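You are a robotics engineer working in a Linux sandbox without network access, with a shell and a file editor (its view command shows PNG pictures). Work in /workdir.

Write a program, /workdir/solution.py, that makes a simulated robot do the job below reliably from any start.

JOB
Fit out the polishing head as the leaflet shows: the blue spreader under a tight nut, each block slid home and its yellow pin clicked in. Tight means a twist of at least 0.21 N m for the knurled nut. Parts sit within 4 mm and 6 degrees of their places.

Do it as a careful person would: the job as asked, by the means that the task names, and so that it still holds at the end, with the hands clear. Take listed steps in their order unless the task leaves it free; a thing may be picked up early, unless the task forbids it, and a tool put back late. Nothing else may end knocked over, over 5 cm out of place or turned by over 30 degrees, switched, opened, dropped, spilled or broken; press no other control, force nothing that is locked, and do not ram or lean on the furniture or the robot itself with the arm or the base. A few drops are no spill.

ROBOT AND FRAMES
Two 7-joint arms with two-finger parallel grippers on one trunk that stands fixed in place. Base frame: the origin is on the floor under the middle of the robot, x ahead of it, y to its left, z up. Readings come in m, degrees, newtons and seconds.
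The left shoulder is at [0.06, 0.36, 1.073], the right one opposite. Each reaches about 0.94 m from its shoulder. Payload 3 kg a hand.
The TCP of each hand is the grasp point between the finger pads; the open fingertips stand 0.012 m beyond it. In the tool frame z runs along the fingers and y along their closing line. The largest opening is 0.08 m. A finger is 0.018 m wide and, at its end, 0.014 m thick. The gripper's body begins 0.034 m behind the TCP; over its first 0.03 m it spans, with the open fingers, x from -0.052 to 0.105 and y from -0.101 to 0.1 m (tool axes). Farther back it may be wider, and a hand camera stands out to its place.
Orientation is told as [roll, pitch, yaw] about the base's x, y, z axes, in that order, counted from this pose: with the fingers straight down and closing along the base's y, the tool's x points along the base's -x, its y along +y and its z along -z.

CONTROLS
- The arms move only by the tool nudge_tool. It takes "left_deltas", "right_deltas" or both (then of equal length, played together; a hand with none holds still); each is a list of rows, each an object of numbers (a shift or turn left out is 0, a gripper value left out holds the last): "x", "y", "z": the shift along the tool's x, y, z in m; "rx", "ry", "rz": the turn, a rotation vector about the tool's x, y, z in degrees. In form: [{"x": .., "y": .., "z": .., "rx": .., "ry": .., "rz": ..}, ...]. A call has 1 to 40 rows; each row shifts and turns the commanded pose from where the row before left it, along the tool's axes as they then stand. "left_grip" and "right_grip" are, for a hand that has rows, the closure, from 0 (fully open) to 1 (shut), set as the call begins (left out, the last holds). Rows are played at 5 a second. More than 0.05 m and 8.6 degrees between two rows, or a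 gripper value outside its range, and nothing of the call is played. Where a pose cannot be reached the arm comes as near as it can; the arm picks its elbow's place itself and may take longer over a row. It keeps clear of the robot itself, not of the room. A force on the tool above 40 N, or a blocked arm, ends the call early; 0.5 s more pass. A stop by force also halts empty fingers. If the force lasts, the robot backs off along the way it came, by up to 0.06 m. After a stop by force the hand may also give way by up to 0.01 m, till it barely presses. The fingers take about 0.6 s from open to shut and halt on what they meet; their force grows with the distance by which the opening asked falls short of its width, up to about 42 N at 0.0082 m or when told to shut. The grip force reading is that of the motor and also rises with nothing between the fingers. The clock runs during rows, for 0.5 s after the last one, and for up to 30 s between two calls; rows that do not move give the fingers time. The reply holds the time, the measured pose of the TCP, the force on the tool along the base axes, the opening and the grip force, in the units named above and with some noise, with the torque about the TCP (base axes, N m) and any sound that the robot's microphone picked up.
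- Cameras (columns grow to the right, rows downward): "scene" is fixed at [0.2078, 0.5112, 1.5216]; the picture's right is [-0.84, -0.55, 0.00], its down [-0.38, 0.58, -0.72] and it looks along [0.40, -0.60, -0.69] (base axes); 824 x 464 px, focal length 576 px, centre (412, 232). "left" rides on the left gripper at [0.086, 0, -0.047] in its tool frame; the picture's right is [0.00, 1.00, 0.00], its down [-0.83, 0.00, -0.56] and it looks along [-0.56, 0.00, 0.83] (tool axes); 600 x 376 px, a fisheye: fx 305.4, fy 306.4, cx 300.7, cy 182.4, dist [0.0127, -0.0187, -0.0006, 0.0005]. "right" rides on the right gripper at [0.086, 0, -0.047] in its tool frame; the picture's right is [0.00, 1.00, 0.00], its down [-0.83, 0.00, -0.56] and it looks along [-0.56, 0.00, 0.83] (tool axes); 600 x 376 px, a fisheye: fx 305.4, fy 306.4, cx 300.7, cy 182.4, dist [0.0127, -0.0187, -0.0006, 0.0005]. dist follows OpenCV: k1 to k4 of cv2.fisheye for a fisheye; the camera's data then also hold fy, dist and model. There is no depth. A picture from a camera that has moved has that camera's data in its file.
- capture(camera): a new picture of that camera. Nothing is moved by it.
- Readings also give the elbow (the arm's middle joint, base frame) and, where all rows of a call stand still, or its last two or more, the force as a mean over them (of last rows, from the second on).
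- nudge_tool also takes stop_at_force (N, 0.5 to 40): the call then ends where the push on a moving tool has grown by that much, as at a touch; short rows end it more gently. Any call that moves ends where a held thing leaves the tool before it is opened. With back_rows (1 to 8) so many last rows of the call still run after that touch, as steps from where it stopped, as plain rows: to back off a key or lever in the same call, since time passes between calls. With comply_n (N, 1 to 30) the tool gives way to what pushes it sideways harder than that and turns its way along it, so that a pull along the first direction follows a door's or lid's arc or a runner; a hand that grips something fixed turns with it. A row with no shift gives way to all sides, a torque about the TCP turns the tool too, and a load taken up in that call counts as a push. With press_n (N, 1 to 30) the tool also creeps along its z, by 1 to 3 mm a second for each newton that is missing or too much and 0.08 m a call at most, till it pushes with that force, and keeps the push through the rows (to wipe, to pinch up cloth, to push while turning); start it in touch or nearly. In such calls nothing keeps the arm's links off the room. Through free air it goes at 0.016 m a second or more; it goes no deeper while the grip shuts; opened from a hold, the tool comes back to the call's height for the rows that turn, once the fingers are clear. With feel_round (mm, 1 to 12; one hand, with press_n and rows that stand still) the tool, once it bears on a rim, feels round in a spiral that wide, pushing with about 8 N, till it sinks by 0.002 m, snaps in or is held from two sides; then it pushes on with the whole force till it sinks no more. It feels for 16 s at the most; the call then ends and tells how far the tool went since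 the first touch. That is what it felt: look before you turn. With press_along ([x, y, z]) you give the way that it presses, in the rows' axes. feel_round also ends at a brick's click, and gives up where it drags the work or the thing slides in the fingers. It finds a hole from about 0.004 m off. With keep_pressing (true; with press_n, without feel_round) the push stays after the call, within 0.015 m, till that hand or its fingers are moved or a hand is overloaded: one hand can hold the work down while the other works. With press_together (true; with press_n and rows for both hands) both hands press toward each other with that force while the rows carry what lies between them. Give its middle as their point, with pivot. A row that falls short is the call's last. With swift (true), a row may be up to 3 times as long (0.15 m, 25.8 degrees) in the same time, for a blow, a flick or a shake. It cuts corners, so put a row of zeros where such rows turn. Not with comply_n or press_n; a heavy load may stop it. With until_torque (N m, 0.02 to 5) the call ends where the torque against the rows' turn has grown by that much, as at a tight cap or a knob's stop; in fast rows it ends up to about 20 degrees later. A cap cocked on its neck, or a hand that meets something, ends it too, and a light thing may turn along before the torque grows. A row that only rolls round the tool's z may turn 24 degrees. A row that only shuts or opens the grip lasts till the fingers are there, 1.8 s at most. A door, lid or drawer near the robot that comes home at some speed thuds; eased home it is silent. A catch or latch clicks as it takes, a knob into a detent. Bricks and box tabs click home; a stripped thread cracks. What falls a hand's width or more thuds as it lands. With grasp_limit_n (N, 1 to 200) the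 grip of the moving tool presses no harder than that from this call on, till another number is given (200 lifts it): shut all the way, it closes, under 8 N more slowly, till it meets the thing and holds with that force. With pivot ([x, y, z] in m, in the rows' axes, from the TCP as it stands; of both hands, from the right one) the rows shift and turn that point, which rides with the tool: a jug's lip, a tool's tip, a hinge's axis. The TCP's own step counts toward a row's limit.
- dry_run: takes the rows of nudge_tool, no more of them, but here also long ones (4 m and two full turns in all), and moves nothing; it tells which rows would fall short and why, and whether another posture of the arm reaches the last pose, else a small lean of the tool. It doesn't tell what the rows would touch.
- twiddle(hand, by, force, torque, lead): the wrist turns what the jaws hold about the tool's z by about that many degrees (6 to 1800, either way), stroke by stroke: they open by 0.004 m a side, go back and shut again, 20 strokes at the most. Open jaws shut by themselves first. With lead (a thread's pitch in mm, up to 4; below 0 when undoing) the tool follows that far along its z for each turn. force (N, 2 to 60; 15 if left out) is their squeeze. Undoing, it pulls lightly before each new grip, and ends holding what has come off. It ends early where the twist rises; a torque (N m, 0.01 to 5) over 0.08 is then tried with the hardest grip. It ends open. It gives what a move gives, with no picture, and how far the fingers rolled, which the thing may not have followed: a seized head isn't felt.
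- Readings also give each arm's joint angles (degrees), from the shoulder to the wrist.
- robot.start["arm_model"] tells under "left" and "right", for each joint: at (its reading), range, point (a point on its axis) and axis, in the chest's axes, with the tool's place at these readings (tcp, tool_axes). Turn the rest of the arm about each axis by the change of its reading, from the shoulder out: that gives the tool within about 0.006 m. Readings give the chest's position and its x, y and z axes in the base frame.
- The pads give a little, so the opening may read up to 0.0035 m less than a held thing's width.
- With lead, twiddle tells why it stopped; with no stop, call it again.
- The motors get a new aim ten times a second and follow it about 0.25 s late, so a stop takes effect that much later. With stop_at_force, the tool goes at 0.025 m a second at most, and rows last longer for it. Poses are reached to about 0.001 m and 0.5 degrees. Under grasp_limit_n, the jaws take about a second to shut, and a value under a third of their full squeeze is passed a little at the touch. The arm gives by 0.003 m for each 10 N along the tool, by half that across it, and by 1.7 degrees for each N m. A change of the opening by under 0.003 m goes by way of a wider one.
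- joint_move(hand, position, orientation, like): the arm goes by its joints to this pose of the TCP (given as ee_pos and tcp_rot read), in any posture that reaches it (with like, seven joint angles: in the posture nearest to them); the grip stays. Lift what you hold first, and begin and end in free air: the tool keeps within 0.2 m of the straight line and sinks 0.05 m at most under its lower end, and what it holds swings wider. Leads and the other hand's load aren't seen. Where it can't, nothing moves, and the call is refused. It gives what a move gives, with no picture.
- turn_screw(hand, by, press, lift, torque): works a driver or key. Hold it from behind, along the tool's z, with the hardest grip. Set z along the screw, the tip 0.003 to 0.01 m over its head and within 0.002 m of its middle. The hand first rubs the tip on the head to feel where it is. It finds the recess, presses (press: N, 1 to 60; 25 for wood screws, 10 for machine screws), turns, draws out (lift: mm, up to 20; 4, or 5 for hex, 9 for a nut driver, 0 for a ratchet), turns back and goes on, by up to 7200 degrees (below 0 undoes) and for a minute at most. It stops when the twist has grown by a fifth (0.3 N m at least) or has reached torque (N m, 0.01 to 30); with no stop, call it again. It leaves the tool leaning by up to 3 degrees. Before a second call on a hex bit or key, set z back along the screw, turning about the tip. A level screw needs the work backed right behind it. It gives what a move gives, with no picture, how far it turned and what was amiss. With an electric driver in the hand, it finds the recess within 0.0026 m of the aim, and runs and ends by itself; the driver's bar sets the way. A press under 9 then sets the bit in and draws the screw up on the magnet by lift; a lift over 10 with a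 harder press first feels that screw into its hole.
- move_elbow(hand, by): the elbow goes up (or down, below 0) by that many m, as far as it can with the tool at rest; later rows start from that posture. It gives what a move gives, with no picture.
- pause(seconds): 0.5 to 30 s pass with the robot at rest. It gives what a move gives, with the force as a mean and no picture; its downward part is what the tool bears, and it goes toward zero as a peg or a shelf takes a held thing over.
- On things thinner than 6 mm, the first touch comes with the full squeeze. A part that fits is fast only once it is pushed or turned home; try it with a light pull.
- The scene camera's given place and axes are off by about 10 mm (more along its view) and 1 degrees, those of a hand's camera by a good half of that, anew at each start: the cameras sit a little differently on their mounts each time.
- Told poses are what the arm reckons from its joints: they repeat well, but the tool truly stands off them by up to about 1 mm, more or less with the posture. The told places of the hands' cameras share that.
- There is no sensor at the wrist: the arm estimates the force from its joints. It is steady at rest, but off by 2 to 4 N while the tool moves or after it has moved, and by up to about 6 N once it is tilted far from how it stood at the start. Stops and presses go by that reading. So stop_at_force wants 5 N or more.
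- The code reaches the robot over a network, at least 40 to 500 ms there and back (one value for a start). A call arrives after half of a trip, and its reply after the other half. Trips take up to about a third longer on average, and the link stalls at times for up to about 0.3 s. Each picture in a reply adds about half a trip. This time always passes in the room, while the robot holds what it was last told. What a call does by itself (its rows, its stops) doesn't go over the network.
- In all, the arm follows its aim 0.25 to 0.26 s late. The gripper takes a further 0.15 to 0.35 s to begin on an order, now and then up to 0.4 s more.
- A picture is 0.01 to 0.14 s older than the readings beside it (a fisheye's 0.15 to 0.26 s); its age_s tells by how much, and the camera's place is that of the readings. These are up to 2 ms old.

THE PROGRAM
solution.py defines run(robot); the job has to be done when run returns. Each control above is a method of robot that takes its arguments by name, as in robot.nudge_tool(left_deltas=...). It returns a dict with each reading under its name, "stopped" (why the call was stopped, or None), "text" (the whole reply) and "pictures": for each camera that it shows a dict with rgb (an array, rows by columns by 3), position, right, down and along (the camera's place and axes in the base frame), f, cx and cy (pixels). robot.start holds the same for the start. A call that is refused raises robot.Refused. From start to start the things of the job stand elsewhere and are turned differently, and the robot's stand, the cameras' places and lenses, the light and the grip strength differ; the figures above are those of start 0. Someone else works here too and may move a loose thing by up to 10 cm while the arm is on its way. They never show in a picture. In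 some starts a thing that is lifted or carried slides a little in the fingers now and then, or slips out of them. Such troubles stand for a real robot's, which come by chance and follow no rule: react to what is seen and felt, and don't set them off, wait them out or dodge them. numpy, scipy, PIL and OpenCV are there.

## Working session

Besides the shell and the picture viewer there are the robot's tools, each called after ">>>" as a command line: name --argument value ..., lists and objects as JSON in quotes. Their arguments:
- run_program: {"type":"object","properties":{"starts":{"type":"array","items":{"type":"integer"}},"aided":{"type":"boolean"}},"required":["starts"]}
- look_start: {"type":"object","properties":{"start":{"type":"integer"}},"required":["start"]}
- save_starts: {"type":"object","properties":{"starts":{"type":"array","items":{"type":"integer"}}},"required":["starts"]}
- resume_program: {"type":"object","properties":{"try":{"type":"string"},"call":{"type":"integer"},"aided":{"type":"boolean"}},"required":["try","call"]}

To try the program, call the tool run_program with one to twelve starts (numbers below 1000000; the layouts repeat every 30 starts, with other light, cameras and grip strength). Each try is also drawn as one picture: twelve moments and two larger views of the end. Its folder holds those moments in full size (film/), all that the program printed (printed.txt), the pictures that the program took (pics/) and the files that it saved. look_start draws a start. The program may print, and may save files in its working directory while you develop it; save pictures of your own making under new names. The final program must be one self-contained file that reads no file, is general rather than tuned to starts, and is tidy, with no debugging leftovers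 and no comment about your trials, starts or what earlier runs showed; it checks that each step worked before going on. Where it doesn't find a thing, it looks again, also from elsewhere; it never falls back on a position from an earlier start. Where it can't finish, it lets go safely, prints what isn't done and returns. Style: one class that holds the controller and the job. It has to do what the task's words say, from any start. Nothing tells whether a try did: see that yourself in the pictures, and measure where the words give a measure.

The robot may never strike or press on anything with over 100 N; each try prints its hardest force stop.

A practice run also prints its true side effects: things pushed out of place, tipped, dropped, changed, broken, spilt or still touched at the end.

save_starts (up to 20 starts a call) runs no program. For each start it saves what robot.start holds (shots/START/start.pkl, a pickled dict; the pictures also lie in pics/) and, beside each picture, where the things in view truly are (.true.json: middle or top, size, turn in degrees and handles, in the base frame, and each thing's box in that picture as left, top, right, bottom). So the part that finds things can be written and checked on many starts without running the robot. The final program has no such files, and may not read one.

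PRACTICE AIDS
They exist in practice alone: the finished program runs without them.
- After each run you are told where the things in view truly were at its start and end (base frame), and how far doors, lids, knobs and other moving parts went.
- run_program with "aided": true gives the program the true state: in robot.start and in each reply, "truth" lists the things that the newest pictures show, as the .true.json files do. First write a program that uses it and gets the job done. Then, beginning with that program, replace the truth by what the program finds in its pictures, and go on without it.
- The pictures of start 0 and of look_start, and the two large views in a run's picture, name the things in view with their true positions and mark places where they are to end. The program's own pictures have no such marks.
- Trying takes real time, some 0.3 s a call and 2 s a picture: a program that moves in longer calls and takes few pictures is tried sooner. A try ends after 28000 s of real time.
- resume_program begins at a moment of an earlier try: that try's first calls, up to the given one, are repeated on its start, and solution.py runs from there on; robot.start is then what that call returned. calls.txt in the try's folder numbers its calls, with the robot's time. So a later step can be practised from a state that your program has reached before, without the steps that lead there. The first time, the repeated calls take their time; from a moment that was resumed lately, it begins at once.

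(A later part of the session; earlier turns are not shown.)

```bash
cd /workdir/dev; cat part2.py
```

```text
class HeadFitter:
    """The controller and the job."""

    def __init__(self, robot):
        self.robot = robot
        self.state = robot.start
        self.arm = {hand: self.read_arm(hand) for hand in HANDS}
        self.mount = {camera: np.zeros(6) for camera in robot.start["pictures"]}
        self.neutral = {}
        self.bench = BENCH_Z
        self.head, self.slot_yaw = None, 0.0
        self.head_for = {}
        self.loose, self.fitted = [], []
        self.clutter = set()
        self.firm_ground = []
        self.aim = {}
        self.held = None

    # ---- moving

    def read_arm(self, hand):
        model = self.robot.start["arm_model"][hand]
        points, fingers = np.array(model["point"]), np.array(model["tool_axes"])[2]
        wrist_to_tcp = np.array(model["tcp"]) - points[5]
        length = wrist_to_tcp @ fingers
        shoulder = np.array(self.robot.start["chest position"]) + points[1]
        forearm = points[5] - points[3]
        return Record(shoulder=shoulder, upper=np.linalg.norm(points[3] - points[1]), fore=np.linalg.norm(forearm),
                      crook=np.arccos(abs(forearm @ model["axis"][4]) / np.linalg.norm(forearm)),
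                      length=length, offset=np.linalg.norm(wrist_to_tcp - length * fingers),
                      roll_range=model["range"][6],
                      rest=shoulder + ([0.33, 0.0, -0.02] if hand == "right" else [0.30, 0.26, -0.02]))

    def azimuth(self, hand, point):
        return bearing(point - self.arm[hand].shoulder)

    def wound(self, hand, point, yaw):
        """The same yaw, give or take full turns, nearest to the middle of the wrist's range."""
        middle = self.azimuth(hand, point) - SIDE[hand] * np.mean(self.arm[hand].roll_range)
        return middle + wrap(yaw - middle)

    def slack(self, hand, tcp, yaw, lean):
        """How much farther the arm could stretch at a pose; below zero it cannot take the pose well."""
        arm, axes = self.arm[hand], tool_axes(yaw, lean)
        to_flange = tcp - arm.length * axes[:, 2] - arm.shoulder
        free_roll = SIDE[hand] * (bearing(to_flange) - yaw)
        roll = free_roll + wrap(bearing([-to_flange @ axes[:, 0], SIDE[hand] * to_flange @ axes[:, 1]]) - free_roll)
        allowed = np.clip(roll, arm.roll_range[0] + 4, arm.roll_range[1] - 4)
        if abs(roll - allowed) > 12:
            return -1.0
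        a = np.radians(allowed)
        wrist = to_flange - arm.offset * (SIDE[hand] * np.sin(a) * axes[:, 1] - np.cos(a) * axes[:, 0])
        distance = np.linalg.norm(wrist)
        cosine = (arm.fore ** 2 + distance ** 2 - arm.upper ** 2) / (2 * arm.fore * distance)
        forearm_dip = np.arcsin(-wrist[2] / distance) + np.arccos(min(cosine, 1.0)) + arm.crook
        fingers_dip = np.arctan2(-axes[2, 2], axes[:, 2] @ heading(bearing(wrist)))
        if distance < 0.28 or np.degrees(fingers_dip - forearm_dip) < 12:
            return -1.0
        return arm.upper + arm.fore - distance

    def tcp(self, hand):
        return np.array(self.state[hand + "_ee_pos"], float)

    def axes(self, hand):
        roll, pitch, yaw = self.state[hand + "_tcp_rot"]
        return tool_axes(yaw, pitch, roll)

    def pose(self, hand):
        """The measured pose, its yaw counted on through full turns of the wrist."""
        _, lean, yaw = self.state[hand + "_tcp_rot"]
        swing, bend, roll = self.state[hand + "_joint angles"][4:]
        expected = self.azimuth(hand, self.tcp(hand)) - SIDE[hand] * (roll + swing * np.cos(np.radians(bend)))
        return self.tcp(hand), expected + wrap(yaw - expected), lean

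    def rows_through(self, hand, poses, step, turn):
        """Rows for nudge_tool that lead through the given poses."""
        last, axes = self.pose(hand), self.axes(hand)
        here, rows = last[0], []
        aim = self.aim.get(hand)
        if aim is not None and np.linalg.norm(aim[0] - here) < 0.002:
            # Rows shift the commanded pose, which lies between the last aim and the measured pose.
            here = (here + aim[0]) / 2
            axes = Rotation.from_matrix([axes, tool_axes(*aim[1:])]).mean().as_matrix()
        for pose in poses:
            swing = np.hypot(pose[1] - last[1], pose[2] - last[2])
            count = int(max(1, np.ceil(np.linalg.norm(pose[0] - last[0]) / step), np.ceil(swing / turn)))
            for share in np.arange(1, count + 1) / count:
                there, yaw, lean = (a + share * (b - a) for a, b in zip(last, pose))
                new_axes = tool_axes(yaw, lean)
                values = [*((there - here) @ axes), *Rotation.from_matrix(axes.T @ new_axes).as_rotvec(degrees=True)]
                rows.append(dict(zip(("x", "y", "z", "rx", "ry", "rz"), map(float, values))))
                here, axes = there, new_axes
            last = pose
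        return rows

    def play(self, hand, rows, opening=None, **options):
        """Plays rows; tells whether they ran to their end."""
        if any(rows) or options:
            self.aim[hand] = None
        if opening is not None:
            options[hand + "_grip"] = float(np.clip(1 - opening / 0.08, 0, 1))
        for first in range(0, len(rows), 40):
            self.state = self.robot.nudge_tool(**{hand + "_deltas": rows[first:first + 40]}, **options)
            if self.state["stopped"]:
                return False
        return True

    def move(self, hand, *poses, step=0.045, turn=7.5, rest=0, **options):
        reached = self.play(hand, self.rows_through(hand, poses, step, turn) + [{}] * rest, **options)
        if reached:
            self.aim[hand] = poses[-1]
        return reached

    def glide(self, hand, *poses, **options):
        """A move that should meet nothing."""
        if not self.move(hand, *poses, rest=1, **options):
            raise RuntimeError(f"the {hand} arm was stopped: {self.state['stopped']}")

    def settle(self, hand, pose):
        """Brings the tool exactly to a pose nearby."""
        for _ in range(3):
            if np.linalg.norm(self.tcp(hand) - pose[0]) < 0.0007:
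                break
            self.glide(hand, pose, step=0.015)

    def feel(self, hand, pose, force=6.0, step=0.003):
        """Moves until the pose is reached or something is met; tells whether it was reached."""
        return self.move(hand, pose, step=step, rest=1, stop_at_force=force)

    def grip(self, hand, opening):
        """Sets the fingers and tells the width between them."""
        self.play(hand, [{}] * 2, opening=opening)
        return self.state[hand + "_grip_width"]

    def rise(self, hand, height):
        tcp, yaw, lean = self.pose(hand)
        self.glide(hand, (tcp + height * UP, yaw, lean), step=0.012)

    def travel(self, hand, tcp, yaw, lean, **options):
        """Goes to a pose over the top of the work, turning the wrist where the arm has room to."""
        here, yaw0, lean0 = self.pose(hand)
        first, last = (np.array([p[0], p[1], max(p[2], self.bench + CARRY_HEIGHT)]) for p in (here, tcp))
        poses = [(first, yaw0, lean0)] if first[2] > here[2] else []
        shoulder = self.arm[hand].shoulder
        for share in np.linspace(0, 1, 7)[1:-1]:
            point, way, tilt = (a + share * (b - a) for a, b in zip((first, yaw0, lean0), (last, yaw, lean)))
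            while self.slack(hand, point, way, tilt) < 0 < tilt - 5 and flat_distance(point, shoulder) < 0.75:
                tilt -= 5
            while -1 < self.slack(hand, point, way, tilt) < 0.02:
                point = point + 0.005 * heading(bearing(shoulder - point))
            poses.append((point, way, tilt))
        poses.append((last, yaw, lean))
        if last[2] > tcp[2]:
            poses.append((tcp, yaw, lean))
        self.glide(hand, *poses, **options)

    def park(self, hand):
        """Takes a hand out of the other arm's way."""
        place = self.arm[hand].rest
        if np.linalg.norm(self.tcp(hand) - place) > 0.02:
            self.travel(hand, place, self.azimuth(hand, place), 0.0)

    def use(self, hand):
        """Clears the way for a hand."""
        self.park("left" if hand == "right" else "right")

    # ---- seeing

    def view_of(self, camera, picture):
        if camera not in self.neutral:
            self.neutral[camera] = np.median(log_colours(picture["rgb"])[:260], axis=(0, 1))
        return make_view(picture, self.mount[camera], self.neutral[camera])

    def look(self, camera):
        return self.view_of(camera, self.robot.capture(camera=camera)["pictures"][camera])

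    def look_at(self, hand, target, turn, lean, distance):
        """Takes a picture of a point with open fingers, or from as near to it as the arm reaches."""
        self.use(hand)
        yaw = self.azimuth(hand, target) + SIDE[hand] * turn
        tcp = target - tool_axes(yaw, lean) @ (np.array([0.086, 0.0, -0.047]) + distance * np.array([-0.5, 0.0, 0.866]))
        shoulder = self.arm[hand].shoulder
        way = heading(bearing(shoulder - target)) * np.sign(flat_distance(tcp, shoulder) - 0.55)
        for _ in range(20):
            if self.slack(hand, tcp, yaw, lean) < 0.04:
                tcp = tcp + 0.01 * way
        self.travel(hand, tcp, yaw, lean, opening=0.08)
        return self.look(hand)

    def find_head(self):
        """Finds the head roughly by the pattern of its rails."""
        xs, ys, yaws = np.arange(0.1, 1.1, 0.003), np.arange(-0.6, 0.6, 0.003), np.arange(0.0, 90.0, 6.0)
        z = self.bench + DISC_HEIGHT + RAIL_TOP / 2
        scores = [match_head(make_view(picture, self.mount[camera], 0.0), xs, ys, z, yaws)
                  for camera, picture in self.robot.start["pictures"].items()]
        stands = [("right", 0.50, -0.15, 15.0), ("right", 0.58, -0.20, 0.0), ("right", 0.42, -0.25, 25.0),
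                  ("left", 0.50, 0.15, 15.0), ("left", 0.58, 0.30, 0.0), ("left", 0.42, 0.20, 25.0)]
        for hand, x, y, lean in stands:
            self.use(hand)
            self.travel(hand, np.array([x, y, self.bench + 0.32]), 0.0, lean)
            scores.append(match_head(self.look(hand), xs, ys, z, yaws))
            best = np.max(scores, axis=0)
            k, i, j = np.unravel_index(np.argmax(best), best.shape)
            if best[k, i, j] > 0.6:
                self.head, self.slot_yaw = np.array([xs[i], ys[j], self.bench + DISC_HEIGHT]), yaws[k]
                self.neutral.clear()
                return
        raise RuntimeError("the polishing head was not found")

    def calibrate(self, hand):
        """Measures the head, and how the hand's camera sits on its mount, from the four pin holes."""
        views, fit = [], np.r_[self.head, self.slot_yaw, self.mount[hand]]
        start = fit.copy()
        spread = np.array([0.02, 0.02, 0.0002 if self.head_for else 0.001, 5.0, *[0.005] * 3, *[0.012] * 3])

        def misfit(x):
            holes = hole_places(x[:3], x[3])
            errors = [project(remounted(view, x[4:]), holes[k]) - pixel for view, k, pixel in marks]
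            return np.concatenate([*errors, 0.3 * (x - start) / spread])

        stands = [(0, 25, 0.26), (-70, 0, 0.19), (10, 0, 0.16), (90, 10, 0.19), (170, 8, 0.19),
                  (130, 15, 0.24), (45, 25, 0.22)]
        for count, stand in enumerate(stands, 1):
            views.append(self.look_at(hand, fit[:3], *stand))
            for reach in (0.02, 0.004):
                marks = []
                for view in views:
                    view = remounted(view, fit[4:])
                    for k, guess in enumerate(hole_places(fit[:3], fit[3])):
                        hole = find_hole(view, guess, HOLE_RADIUS, reach)
                        if hole is not None:
                            marks.append((view, k, project(view, hole)))
                result = least_squares(misfit, fit, loss="cauchy" if reach < 0.01 else "soft_l1", x_scale=spread)
                fit = result.x
            good = np.sum(np.hypot(*result.fun[:2 * len(marks)].reshape(-1, 2).T) < 1.0)
            if count >= 5 and good >= 13:
                break
        if good < 9:
            raise RuntimeError(f"the {hand} camera could not make out the holes of the head")
        if not self.head_for:
            self.head, self.slot_yaw, self.bench = fit[:3], fit[3], fit[2] - DISC_HEIGHT
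        self.mount[hand], self.head_for[hand] = fit[4:], fit[:3]
        for view in views:
            self.take_stock(remounted(view, fit[4:]))

    def head_error(self, hand, view, near):
        """How far the head lies from its noted place for this arm as it now stands, by the holes in view."""
        errors, weights = [self.head_for[hand] - self.head], [0.3]
        for guess in hole_places(self.head, self.slot_yaw):
            hole = find_hole(view, guess, HOLE_RADIUS, 0.003)
            if hole is not None and flat_distance(hole, guess) < 0.003:
                errors.append(hole - guess)
                weights.append(3.0 if flat_distance(hole, near) < 0.01 else 0.5)
        return np.average(errors, axis=0, weights=weights) * [1, 1, 0]

    def take_stock(self, view):
        """Notes the loose things and the low clutter that a view shows around the head."""
        for thing in detect(view, self.bench):
            x, y, _ = thing.place - self.head
            if x > LEAFLET_FOOT or abs(y) > 0.6 or np.hypot(x, y) < DISC_RADIUS:
                continue
            same = [old for old in self.loose if flat_distance(old.place, thing.place) < 0.02
                    and (old.name == "rack") == (thing.name == "rack")]
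            if all(thing.score / thing.range > old.score / old.range or thing.range < 0.22 for old in same):
                self.loose = [old for old in self.loose if not any(old is other for other in same)] + [thing]
        rows, columns = np.nonzero(cv2.erode(view.masks["salmon"], np.ones((3, 3))) > 0.7)
        points = cast(view, np.c_[columns, rows], self.bench + 0.005)
        steep = np.hypot(*(points - view.origin)[:, :2].T) < view.origin[2] - self.bench
        self.clutter.update(map(tuple, np.round(points[steep, :2] / 0.006).astype(int)))

    def missing(self):
        """How many of the parts have been neither fitted nor found."""
        names = [thing.name for thing in self.loose + self.fitted]
        return sum(max(0, count - names.count(name))
                   for name, count in (("spreader", 1), ("nut", 1), ("block", 4), ("pin", 4)))

    def survey(self):
        """Looks over the bench from one place after another until all parts are known."""
        stands = [("left", -0.10, 0.26, 0.32), ("left", -0.01, 0.14, 0.22), ("right", -0.12, -0.02, 0.30),
                  ("right", 0.0, -0.14, 0.22), ("left", -0.06, 0.44, 0.26), ("left", -0.16, 0.12, 0.22),
                  ("right", -0.18, -0.10, 0.22), ("left", 0.06, 0.14, 0.18)]
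        for hand, x, y, distance in stands:
            if self.missing():
                self.take_stock(self.look_at(hand, self.head + [x, y, -DISC_HEIGHT], 0, 20, distance))

    # ---- planning

    def columns(self, without=None):
< truncated lines 289-343 >
...)
        for lean, hand, hold, width in product(seat.leans, HANDS, kind.holds, widths):
            grasp = Record(hand=hand, lean=lean, hold=hold, width=width)
            cost = abs(lean) + 5 * (hold != kind.holds[0]) + 10 * (width != widths[0])
            cost += 3 * (np.linalg.norm(self.tcp(hand) - self.arm[hand].rest) < 0.02)
            if best is not None and cost >= best.cost:
                continue
            placing, place_yaw = self.best_yaw(grasp, seat.name, seat.path, seat.yaw, 0.006, columns, seat.outward)
            for thing, obstacles in zip(things, around):
                if cost + placing < (best.cost if best else np.inf):
                    picking, pick_yaw = self.best_yaw(grasp, seat.name, [thing.place], thing.yaw, 0.012, obstacles)
                    if cost + placing + picking < (best.cost if best else np.inf):
                        best = Record(**vars(grasp), cost=cost + placing + picking, thing=thing, seat=seat,
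                                      pick_yaw=pick_yaw, place_yaw=place_yaw)
        return best

    def bench_seats(self, name, without):
        """Free places on the bench, the roomiest and handiest first."""
        columns = self.columns(without)
        ground = cv2.convexHull(np.array(self.firm_ground, np.float32))
        spots = level_grid(np.arange(-0.3, 0.0, 0.02), np.arange(-0.2, 0.45, 0.02), 0.0).reshape(-1, 3)
        spots = np.array([p for p in spots + self.head - DISC_HEIGHT * UP
                          if cv2.pointPolygonTest(ground, (float(p[0]), float(p[1])), True) > -0.005])
        room = gaps(spots, columns).min(1) - np.hypot(*KINDS[name].solids[0][:2])
        order = np.argsort(0.1 * np.hypot(spots[:, 0] - 0.55, spots[:, 1]) - np.minimum(room, 0.035))
        return [Record(name=name, path=[spots[i]], place=spots[i], yaw=yaw, leans=KINDS[name].leans, outward=None,
                       final=False)
                for i in order[:12] if room[i] > 0.005 for yaw in ((0, 45, 90, 135) if name == "block" else (0,))]

    def plan_for(self, seat):
        """A way straight to the seat, or else to a free place on the bench from which there is one."""
        things = [thing for thing in self.loose if thing.name == seat.name]
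        if not things:
            raise RuntimeError(f"no loose {seat.name} was found")
        best = self.plan(things, seat)
        if seat.name != "pin" and (best is None or best.cost > 70):
            for stop in self.bench_seats(seat.name, things[0] if len(things) == 1 else None):
                onward = self.plan([stop], seat, without=things[0] if len(things) == 1 else None)
                first = onward and (best is None or onward.cost + 20 < best.cost) and self.plan(things, stop)
                if first and (best is None or first.cost + 20 < best.cost):
                    return first
        if best is None:
            raise RuntimeError(f"no {seat.name} can be brought to its place")
        return best

    # ---- handling

    def pick(self, plan):
        """Takes the planned thing; tells whether it still stood as planned for."""
        hand, thing, kind = plan.hand, plan.thing, KINDS[plan.thing.name]
        self.use(hand)
        tcp, yaw, lean = self.holding(plan, thing.place, plan.pick_yaw)
        self.travel(hand, tcp + HOVER * UP, yaw, lean, opening=plan.width + 0.012)
        above = self.look(hand)
        seen = measure([above], thing.name, thing.place, thing.yaw)
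        self.loose = [other for other in self.loose if other is not thing]
        if seen.score > 0.45:
            self.loose.append(seen)
        self.take_stock(above)
        turn = wrap(seen.yaw - thing.yaw, kind.period) if kind.period else 0.0
        if seen.score <= 0.45 or flat_distance(seen.place, thing.place) > 0.006 or abs(turn) > 10:
            return False
        self.loose = [other for other in self.loose
                      if other.name != thing.name or flat_distance(other.place, seen.place) > 0.02]
        tcp, yaw, lean = self.holding(plan, seen.place, yaw + turn)
        self.glide(hand, (tcp + 0.035 * UP, yaw, lean))
        if not self.feel(hand, (tcp + 0.002 * UP, yaw, lean), force=7.0, step=0.005):
            raise RuntimeError(f"the fingers met something on their way down to the {thing.name}")
        seen = measure([above, self.look(hand)], thing.name, seen.place, seen.yaw, free_height=True)
        if seen.score < 0.4:
            raise RuntimeError(f"the {thing.name} is not between the fingers")
        seen.place[2] = max(seen.place[2], thing.place[2])
        self.settle(hand, self.holding(plan, seen.place, yaw))
        if abs(self.grip(hand, 0.0) - plan.width + 0.001) > 0.003:
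            raise RuntimeError(f"the fingers missed the {thing.name}")
        self.held = plan
        gripped = self.look(hand)
        plan.offset = (seen.place - self.tcp(hand)) @ self.axes(hand) * [1, 0, 1]
        plan.axes = tool_axes(0, lean).T @ turned(thing.yaw - plan.pick_yaw)
        plan.slip = np.zeros(3)
        plan.slip = self.slip(plan, gripped)
        outward = bearing(seen.place - self.head)
        extent = np.abs(heading(outward - seen.yaw)[:2]) @ kind.solids[0][:2] if thing.name == "block" else plan.width / 2
        overlap = DISC_RADIUS + extent + 0.003 - flat_distance(seen.place, self.head)
        tcp = self.tcp(hand) + 0.003 * UP
        if overlap > 0 and thing.name != "pin":
            tcp = tcp + overlap * heading(outward)
        self.glide(hand, (tcp, yaw, lean), (tcp + 0.02 * UP, yaw, lean), step=0.005)
        return True

    def held_at(self, plan, slip):
        """The place and axes of the held part after a slip along the tool's x and z and about its y."""
        tcp, tool = self.tcp(plan.hand), self.axes(plan.hand)
        pivot = turned(pitch=slip[2])
        return tcp + tool @ (pivot @ plan.offset + [slip[0], 0, slip[1]]), tool @ pivot @ plan.axes

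    def slip(self, plan, view):
        """How far the held part has slid since it was gripped."""
        kind = KINDS[plan.seat.name]
        slip = fit_outline([view], kind, lambda x: self.held_at(plan, x), np.array([0.001, 0.002, 2.0]))
        return slip - plan.slip

    def bring(self, plan, place, height):
        """Carries the held part to a height over a place; gives the pose that would set it there."""
        hand, yaw = plan.hand, plan.place_yaw
        tcp = self.holding(plan, place, yaw)[0]
        self.travel(hand, tcp + (height + 0.012) * UP, yaw, plan.lean)
        if abs(self.state[hand + "_grip_width"] - plan.width + 0.001) > 0.004:
            raise RuntimeError(f"the {plan.seat.name} has left the fingers")
        view = self.look(hand)
        slip = self.slip(plan, view)
        slip = np.zeros(3)
        offset = (self.held_at(plan, slip)[0] - self.tcp(hand)) @ self.axes(hand)
        tcp = place - tool_axes(yaw, plan.lean) @ offset
        if plan.seat.final:
            tcp += self.head_error(hand, view, place)
        self.settle(hand, (tcp + height * UP, yaw, plan.lean))
        return tcp, yaw, plan.lean

    def press(self, hand, force, **options):
        """Pushes straight down with a force."""
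        down = [float(value) for value in -UP @ self.axes(hand)]
        self.play(hand, [{}] * 5, press_n=force, press_along=down, **options)

    def release(self, plan):
        self.grip(plan.hand, plan.width + 0.006)
        self.held = None
        self.rise(plan.hand, 0.04)

    def set_down(self, plan):
        """Sets the held part on the bench."""
        tcp, yaw, lean = self.bring(plan, plan.seat.place, 0.012)
        self.feel(plan.hand, (tcp - 0.003 * UP, yaw, lean))
        self.release(plan)
        self.take_stock(self.look(plan.hand))

    def fit_spreader(self, plan):
        hand = plan.hand
        tcp, yaw, lean = self.bring(plan, plan.seat.place, STUD_TOP - HUB_TOP + 0.004)
        self.feel(hand, (tcp - 0.003 * UP, yaw, lean))
        if self.tcp(hand)[2] - tcp[2] > 0.004:
            self.press(hand, 8.0, feel_round=4.0)
        if self.tcp(hand)[2] - tcp[2] > 0.004:
            raise RuntimeError("the spreader did not go over the stud")
        self.release(plan)

    def roll(self, hand, angle, step, lead=0.0, **options):
        """Turns the tool clockwise about its own axis, following a thread; tells how far it got."""
        before, count = self.pose(hand)[1], int(max(1, np.ceil(abs(angle) / step)))
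        self.play(hand, [{"rz": angle / count, "z": lead * angle / 360 / count}] * count, **options)
        return before - self.pose(hand)[1]

    def fit_nut(self, plan):
        hand = plan.hand
        tcp, yaw, lean = self.bring(plan, plan.seat.place, 0.013)
        if self.feel(hand, (tcp + 0.003 * UP, yaw, lean), step=0.002):
            raise RuntimeError("the nut missed the stud")
        last_yaw = self.azimuth(hand, tcp) - SIDE[hand] * np.mean(self.arm[hand].roll_range) - NUT_STROKE / 2
        self.play(hand, [{"z": 0.001}])
        for _ in range(14):
            self.roll(hand, self.pose(hand)[1] - last_yaw, 20, THREAD_PITCH, until_torque=0.2)
            if self.state["stopped"]:
                self.grip(hand, plan.width + 0.01)
                self.roll(hand, self.pose(hand)[1] - last_yaw - 100, 24)
                self.grip(hand, 0.0)
                self.roll(hand, 60, 3, THREAD_PITCH, until_torque=NUT_TORQUE)
                if "torque" in (self.state["stopped"] or ""):
                    break
            self.grip(hand, plan.width + 0.01)
            self.held = None
            self.roll(hand, self.pose(hand)[1] - last_yaw - NUT_STROKE, 24)
            self.grip(hand, plan.width - 0.006)
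        else:
            raise RuntimeError("the nut did not come tight")
        self.release(plan)

    def fit_block(self, plan):
        hand, (entry, home) = plan.hand, plan.seat.path
        tcp, yaw, lean = self.bring(plan, entry, RAIL_TOP + 0.003)
        self.feel(hand, (tcp - 0.003 * UP, yaw, lean))
        self.grip(hand, plan.width + 0.004)
        self.grip(hand, 0.0)
        inward = (home - entry) / np.linalg.norm(home - entry)
        goal = np.r_[(tcp + home - entry)[:2], self.tcp(hand)[2] - 0.0007]
        self.feel(hand, (goal + 0.006 * inward, yaw, lean), force=14.0)
        if (goal - self.tcp(hand)) @ inward > 0.003:
            raise RuntimeError("the block did not slide home")
        self.release(plan)

    def fit_pin(self, plan):
        hand = plan.hand
        tcp, yaw, lean = self.bring(plan, plan.seat.place, PIN_SHANK + 0.003)
        self.feel(hand, (tcp + 0.002 * UP, yaw, lean), step=0.002)
        free = self.clearance((tcp, yaw, lean), plan.width, self.columns()) > 0.0005
        self.press(hand, 20.0 if free else 8.0, feel_round=3.0)
        clicked = "snap" in str(self.state.get("heard"))
        if self.tcp(hand)[2] - tcp[2] > PIN_SHANK - 0.0035:
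            raise RuntimeError("the pin did not find its hole")
        self.release(plan)
        if not clicked:
            self.grip(hand, 0.0)
            fingertip = tool_axes(yaw, lean) @ [-0.009 * min(1.0, lean / 10), 0, 0.012]
            tcp = plan.seat.place + self.head_for[hand] - self.head + 0.036 * UP - fingertip
            self.settle(hand, (tcp + 0.014 * UP, yaw, lean))
            self.feel(hand, (tcp, yaw, lean), step=0.002)
            self.press(hand, 20.0)
            self.rise(hand, 0.04)
            self.grip(hand, 0.05)

    # ---- the job

    def seats(self):
        """The places on the head, in the order of the leaflet; of blocks and pins, the farthest first."""
        def seat(name, path, place, outward=None, leans=None):
            return Record(name=name, path=path, place=place, yaw=self.slot_yaw if outward is None else outward,
                          outward=outward, leans=leans or KINDS[name].leans, final=True)

        hub = self.head + HUB_TOP * UP
        nut = hub + 0.009 * UP
        upright = next(([0] if lean == 0 else [lean, -lean] for lean in range(0, 9) for hand in HANDS
                        if self.slack(hand, nut + 0.016 * UP, self.azimuth(hand, nut), -lean) > 0.005), [0])
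        seats = [seat("spreader", [hub], hub), seat("nut", [nut], nut, leans=upright)]
        slots = sorted(self.slot_yaw + 90.0 * np.arange(4),
                       key=lambda yaw: -flat_distance(self.head + HOLE_ORBIT * heading(yaw), self.arm["right"].shoulder))
        for yaw in slots:
            entry, home = (self.head + radius * heading(yaw) for radius in (BLOCK_ENTRY, BLOCK_HOME))
            seats.append(seat("block", [entry, home], home, yaw))
        for yaw in slots:
            hole = self.head + HOLE_ORBIT * heading(yaw)
            seats.append(seat("pin", [hole - 0.006 * UP], hole - PIN_SHANK * UP, yaw))
        return seats

    def recover(self):
        """Puts down what is held, takes both hands up and forgets where the loose things were."""
        plan, self.held = self.held, None
        if plan is not None and abs(self.state[plan.hand + "_grip_width"] - plan.width) < 0.01:
            self.rise(plan.hand, 0.03)
            pose = self.holding(plan, plan.thing.place, plan.pick_yaw)
            self.travel(plan.hand, pose[0] + 0.03 * UP, *pose[1:])
            self.feel(plan.hand, pose)
            self.release(plan)
        for hand in HANDS:
            if self.tcp(hand)[2] < self.bench + CARRY_HEIGHT:
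                self.grip(hand, self.state[hand + "_grip_width"] + 0.006)
                self.rise(hand, 0.05)
        self.loose = [thing for thing in self.loose if thing.name == "rack"]

    def fit(self, seat):
        fitters = {"spreader": self.fit_spreader, "nut": self.fit_nut, "block": self.fit_block, "pin": self.fit_pin}
        failures = 0
        for _ in range(8):
            try:
                self.survey()
                plan = self.plan_for(seat)
                if not self.pick(plan):
                    continue
                if not plan.seat.final:
                    self.set_down(plan)
                    continue
                fitters[seat.name](plan)
                self.check(plan.hand, seat)
                self.fitted.append(seat)
                return
            except (RuntimeError, self.robot.Refused) as trouble:
                print("Trouble:", trouble)
                self.recover()
                failures += 1
                if failures == 2:
                    break
        print(f"FAILED the {seat.name}")

    def check(self, hand, seat):
        view = self.look(hand)
        place = seat.place + self.head_error(hand, view, seat.place)
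        seen = measure([view], seat.name, place, seat.yaw)
        return seen, place

    def run(self):
        self.find_head()
        for hand in HANDS:
            self.calibrate(hand)
        self.survey()
        self.firm_ground = [thing.place[:2] for thing in self.loose] + [self.head[:2]]
        for seat in self.seats():
            self.fit(seat)
        for hand in HANDS:
            self.park(hand)


def run(robot):
    HeadFitter(robot).run()
```

```bash
cd /workdir/dev; sed -n 285,346p part2.py; cat exp2.py; cat mk.sh; cat ed.py; cat d13.py; cat tr.sh w.sh; cat ms.py
```

```text
    # ---- planning

    def columns(self, without=None):
        """All that stands on the bench, as upright columns."""
        x, y, z = self.head
        rows = [(x, y, 0, DISC_RADIUS, DISC_RADIUS, DISC_RADIUS, z), (x, y, 0, 0.005, 0.005, 0.005, z + STUD_TOP),
                (x, y, self.slot_yaw, HUB_HALF, HUB_HALF, 0, z + HUB_TOP)]
        for yaw, side in product(self.slot_yaw + 90.0 * np.arange(4), (-0.5, 0.5)):
            middle = self.head + turned(yaw) @ [(RAIL_START + RAIL_END) / 2, side * (RAIL_INNER + RAIL_OUTER), 0]
            rows.append((*middle[:2], yaw, (RAIL_END - RAIL_START) / 2, (RAIL_OUTER - RAIL_INNER) / 2, 0, z + RAIL_TOP))
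        for thing in self.loose + self.fitted:
            if thing is not without:
                rows += [(*thing.place[:2], thing.yaw, *solid[:3], thing.place[2] + solid[3])
                         for solid in KINDS[thing.name].solids]
        rows += [(0.006 * i, 0.006 * j, 0, 0.004, 0.004, 0.004, self.bench + 0.01) for i, j in self.clutter]
        return np.array(rows)

    def clearance(self, pose, opening, columns):
        """The least room around the hand at a pose."""
        tcp, yaw, lean = pose
        shape = hand_points(round(opening, 3))
        points = tcp + shape[:, :3] @ tool_axes(yaw, lean).T
        near = np.hypot(*(columns[:, :2] - tcp[:2]).T) - columns[:, 3] < np.where(columns[:, 6] > tcp[2], 0.13, 0.06)
        room = gaps(points, columns[near]).min(1, initial=1.0) - shape[:, 3]
        to_leaflet = (self.head - points + [LEAFLET_FOOT, 0, -DISC_HEIGHT]) @ turned(pitch=LEAFLET_SLOPE)[:, 0]
        return min(room.min(), to_leaflet.min())

    def holding(self, grasp, place, yaw):
        """The pose in which a grasp holds a part that stands at a place."""
        lean = np.radians(grasp.lean)
        fingertips = 0.012 * np.cos(lean) + 0.009 * abs(np.sin(lean))
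        return place + grasp.hold[0] * heading(yaw) + (grasp.hold[1] + fingertips) * UP, yaw, grasp.lean

    def best_yaw(self, grasp, name, places, yaw, play, columns, outward=None):
        """The least cost of holding a part at all of the places, and the tool's yaw for that."""
        best, other = (np.inf, None), self.arm["left" if grasp.hand == "right" else "right"]
        if flat_distance(places[0], other.rest) < 0.27:
            return best
        for turn, width in KINDS[name].turns:
            way = self.wound(grasp.hand, places[0], yaw + turn)
            poses = [self.holding(grasp, place, way) for place in places]
            slack = min(self.slack(grasp.hand, *pose) for pose in poses)
            if width != grasp.width or slack < 0.004:
                continue
            cost = 40 * (1 - ramp(slack, 0, 0.035)) ** 2 + 0.02 * abs(way - self.azimuth(grasp.hand, places[0]))
            if outward is not None:
                cost += 3 + 3 * np.cos(np.radians(way - outward))
            if cost < best[0]:
                room = min(self.clearance(pose, width + play, columns) for pose in poses)
                if room > 0:
                    best = min(best, (cost + 40 * (1 - ramp(room, 0, 0.006)) ** 2, way), key=lambda pair: pair[0])
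        return best

    def plan(self, things, seat, without=None):
        """The best way of taking one of the things and setting it on a seat with one hand, or None."""
        kind, best, columns = KINDS[seat.name], None, self.columns(without)
        around = [self.columns(without or thing) for thing in things]
        widths = sorted({width for _, width in kind.turns})
        for lean, hand, hold, width in product(seat.leans, HANDS, kind.holds, widths):
            grasp = Record(hand=hand, lean=lean, hold=hold, width=width)
            cost = abs(lean) + 5 * (hold != kind.holds[0]) + 10 * (width != widths[0])

def _wrap(name):
    f = getattr(HeadFitter, name)
    def g(self, *a, **k):
        old = self.robot.tag; self.robot.tag = name
        def show(x):
            if isinstance(x, Record):
                if hasattr(x, 'thing'): return f"<{x.thing.name}@{np.round(x.thing.place,4)} y{x.thing.yaw:.0f} {x.hand} lean{x.lean} hold{x.hold} w{x.width} cost{x.cost:.0f} yaws {x.pick_yaw:.0f}>{x.place_yaw:.0f} seat {np.round(x.seat.place,4)} final={x.seat.final}>"
                if hasattr(x, 'rgb'): return 'view'
                if hasattr(x, 'score'): return f"<{x.name}@{np.round(x.place,4)} y{x.yaw:.1f} s{x.score:.2f}>"
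                if hasattr(x, 'path'): return f"<seat {x.name} {np.round(x.place,4)}>"
                return 'rec'
            if isinstance(x, np.ndarray): return str(np.round(x, 4))
            if isinstance(x, (tuple, list)): return '(' + ', '.join(map(show, x)) + ')'
            if isinstance(x, float): return f'{x:.4f}'
            return str(x)
        if name in _LOUD: print(f'> {name}', *map(show, a))
        try:
            r = f(self, *a, **k)
        except Exception as e:
            print(f'! {name}: {e!r}'); raise
        finally:
            self.robot.tag = old
        if r is not None: print(f'< {name} =', show(r))
        if name == 'pick' and r: self.robot.tag = 'lifted'; self.look(a[0].hand); self.robot.tag = old
        return r
    setattr(HeadFitter, name, g)
_LOUD = ['find_head', 'calibrate', 'pick', 'set_down', 'fit_spreader', 'fit_nut', 'fit_block', 'fit_pin', 'recover', 'inspect']
for _n in _LOUD + ['head_error', 'slip', 'check', 'bring', 'survey']:
    if hasattr(HeadFitter, _n): _wrap(_n)
_measure = measure
def measure(views, name, *a, **k):
    r = _measure(views, name, *a, **k)
    import sys
    if sys._getframe(1).f_code.co_name != 'detect': print(f'    measure {name} {np.round(r.place,4)} y{r.yaw:.1f} s{r.score:.2f}')
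    return r

def run(robot):
    import time
    R = Logged(robot); f = HeadFitter(R); t0 = time.process_time()
    try:
        f.run()
    except Exception:
        traceback.print_exc(file=_LOG[0]); builtins.print(traceback.format_exc()[-600:])
    finally:
        print('head', f.head, f.slot_yaw, f.head_for, 'cpu', time.process_time() - t0)
        R.save(head=f.head, slot_yaw=f.slot_yaw, mount=f.mount, neutral=f.neutral, head_for=f.head_for)
#!/bin/bash
# mk.sh [exp.py]: builds core.py and solution.py (with the dev harness when an experiment file is given)
cd /workdir/dev; cat part1.py part2.py > core.py
if [ -n "$1" ]; then cat core.py harness.py $1 > ../solution.py; else cp core.py ../solution.py; fi
"""tiny edit helpers: from ed import *; load('part2.py'); rep(a,b); method(name,new); func(name,new); save()"""
import re
S={}
def load(p): S['p']=p; S['s']=open(p).read()
def save(): open(S['p'],'w').write(S['s'])
def rep(a,b):
    assert S['s'].count(a)==1,(S['s'].count(a),a)
    S['s']=S['s'].replace(a,b)
def method(name,new):
    s=S['s']; m=re.search(r'^    def '+name+r'\(.*?(?=^    def |^    # ----|^\ndef |\Z)',s,re.S|re.M); assert m,name
    new=new.strip('\n'); S['s']=s[:m.start()]+(new+'\n\n' if new else '')+s[m.end():]
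def func(name,new):
    s=S['s']; m=re.search(r'^def '+name+r'\(.*?(?=^def |^@|^# |^[A-Z]|\Z)',s,re.S|re.M); assert m,name
    new=new.strip('\n'); S['s']=s[:m.start()]+(new+'\n\n\n' if new else '')+s[m.end():]
import pickle,glob,numpy as np
from core import *
NAME={'water spreader':'spreader','knurled nut':'nut','abrasive block':'block','locking pin':'pin','pin rack':'rack'}
def runs(pat):
    for d in sorted(glob.glob(f'/workdir/runs/{pat}*')):
        L=pickle.load(open(d+'/log.pkl','rb')); X=pickle.load(open(d+'/extra.pkl','rb')); yield d.split('start')[1],L,X
def view(e,X): return make_view(e['pic'],X['mount'][e['cam']],X['neutral'][e['cam']])
def things(e): return [Record(name=NAME[t['name']],place=np.r_[t['centre'][:2],t['foot_top_z'][0]-0.0005],yaw=t['yaw'],tilt=t['tilt']) for t in e['truth'] if t['name'] in NAME]
#!/bin/bash
# tr.sh RUN : troubles per start
for d in /workdir/runs/$1_*; do echo "== ${d##*/} $(grep -o 'cpu [0-9]*' $d/trace.txt)"; awk '/^  \[[0-9]+\]/{c=$1} /^Trouble|^FAILED|^Not done|pick = False|left the tool|passed its limit|blocked|heard.: \[?.(thud|crack)/{ if ($0 ~ /^  \[/) {match($0,/STOP:.*/); print "   ",c,substr($0,RSTART,120)} else if ($0 !~ /^!|Error/) print "   ",c,substr($0,1,130)}' $d/trace.txt; done
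#!/bin/bash
# w.sh RUN START from to : trace window by call number
awk -v a=$3 -v b=$4 '/^  \[[0-9]+\]/{c=substr($1,2)+0} c>=a&&c<=b' /workdir/runs/$1_start$2/trace.txt | sed -e 's/ e\[[^]]*\]//' -e 's/; the commanded pose[^{]*//' -e 's/(.* hand): the force on the tool changed by as much as was asked/force/' -e 's/stopped in row/row/' -e 's/deltas: //' -e 's/nudge //' -e 's/, / /g' | cut -c1-${5:-220}
"""ms.py RUN "start:idx,idx start:idx" [cols] -> contact sheet over several starts"""
import sys,glob
from lib import *
ims,labels=[],[]
for item in sys.argv[2].split():
    st,ii=item.split(':'); L=pickle.load(open(f'/workdir/runs/{sys.argv[1]}_start{st}/log.pkl','rb'))
    for i in ii.split(','):
        k=int(i) if i[0]!='c' else next(j for j,e in enumerate(L) if int(e['tag'].split()[0][1:])>=int(i[1:]))
        ims.append(L[k]['pic']['rgb']); labels.append(f"s{st} #{k} {L[k]['tag']}")
sheet(ims,int(sys.argv[3]) if len(sys.argv)>3 else 3,'/workdir/v/a.png',labels)
```

```bash
cd /workdir/dev; ls; ls ..; ls ../runs 2>/dev/null | head -50; cat harness.py 2>/dev/null
```

```text
a.txt
b.txt
base.py
cal0.pkl
core.py
core_old.py
d13.py
data.py
ed.py
exp1.py
exp2.py
exp3.py
harness.py
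heads.pkl
heads.py
lib.py
mk.sh
ms.py
p.sh
part1.py
part2.py
see.py
sh.py
t1.py
t10.py
t11.py
t12.py
t13.py
t14.py
t15.py
t16.py
t17.py
t18.py
t19.py
t2.py
t20.py
t21.py
t22.py
t23.py
t24.py
t3.py
t4.py
t5.py
t6.py
t7.py
t8.py
t9.py
tr.sh
w.sh
dev
pics
runs
shots
solution.py
start0
v
003_start15
004_start0
005_start0
006_start0
007_start13
007_start15
008_start13
008_start15
009_start1
009_start12
009_start2
009_start20
009_start24
009_start28
009_start6
009_start7
010_start0
011_start0
012_start0
013_start0
013_start12
013_start13
013_start14
013_start15
013_start18
013_start2
013_start24
013_start3
013_start6
013_start7
013_start8


# ======================= dev harness =======================
import pickle, traceback, builtins
_LOG = []
def print(*a, **k):
    if not _LOG: _LOG.append(open('trace.txt', 'w', buffering=1))
    builtins.print(*a, file=_LOG[0])
class Logged:
    def __init__(s, robot):
        s._r = robot; s.start = robot.start; s.Refused = robot.Refused; s.log = []; s.n = 0; s.tag = ''; s.quiet = False
    def __getattr__(s, name):
        f = getattr(s._r, name)
        def call(**kw):
            r = f(**kw); s.n += 1
            h = kw.get('hand') or kw.get('camera') or ('left' if 'left_deltas' in kw else 'right')
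            if name == 'capture':
                s.log.append(dict(tag=f'c{s.n} {s.tag}', cam=h, pic=r['pictures'][h], truth=r.get('truth'), state={k: v for k, v in r.items() if k not in ('pictures', 'truth', 'text')}))
                print(f'  [{s.n}] pic#{len(s.log)-1} {h}')
            elif name != 'dry_run':
                o = {k: (len(v) if k.endswith('deltas') else (round(v, 3) if isinstance(v, float) else v)) for k, v in kw.items() if k not in ('hand', 'press_along', 'position', 'orientation', 'like', 'pivot')}
                extra = {k: v for k, v in r.items() if k not in s.start and k != 'truth' and 'mean force' not in k and 'allow a turn' not in k and not k.startswith(('stopped', 'stops so'))}
                print(f"  [{s.n}] {name[:5]} {h[0]} {str(o).replace(chr(39),'').replace('right_','').replace('left_','')} t{r['time']} {r[h+'_ee_pos']} {r[h+'_tcp_rot']} F{r[h+'_contact_force']} Tz{r[h+'_torque'][2]} w{r[h+'_grip_width']} q{[round(q) for q in r[h+'_joint angles']]} e{[round(q,2) for q in r[h+'_elbow']]}", ('STOP:' + r['stopped'][:110]) if r['stopped'] else '', extra or '')
            return r
        return call
    def save(s, **extra):
        pickle.dump(s.log, open('log.pkl', 'wb')); pickle.dump(extra, open('extra.pkl', 'wb'))
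```

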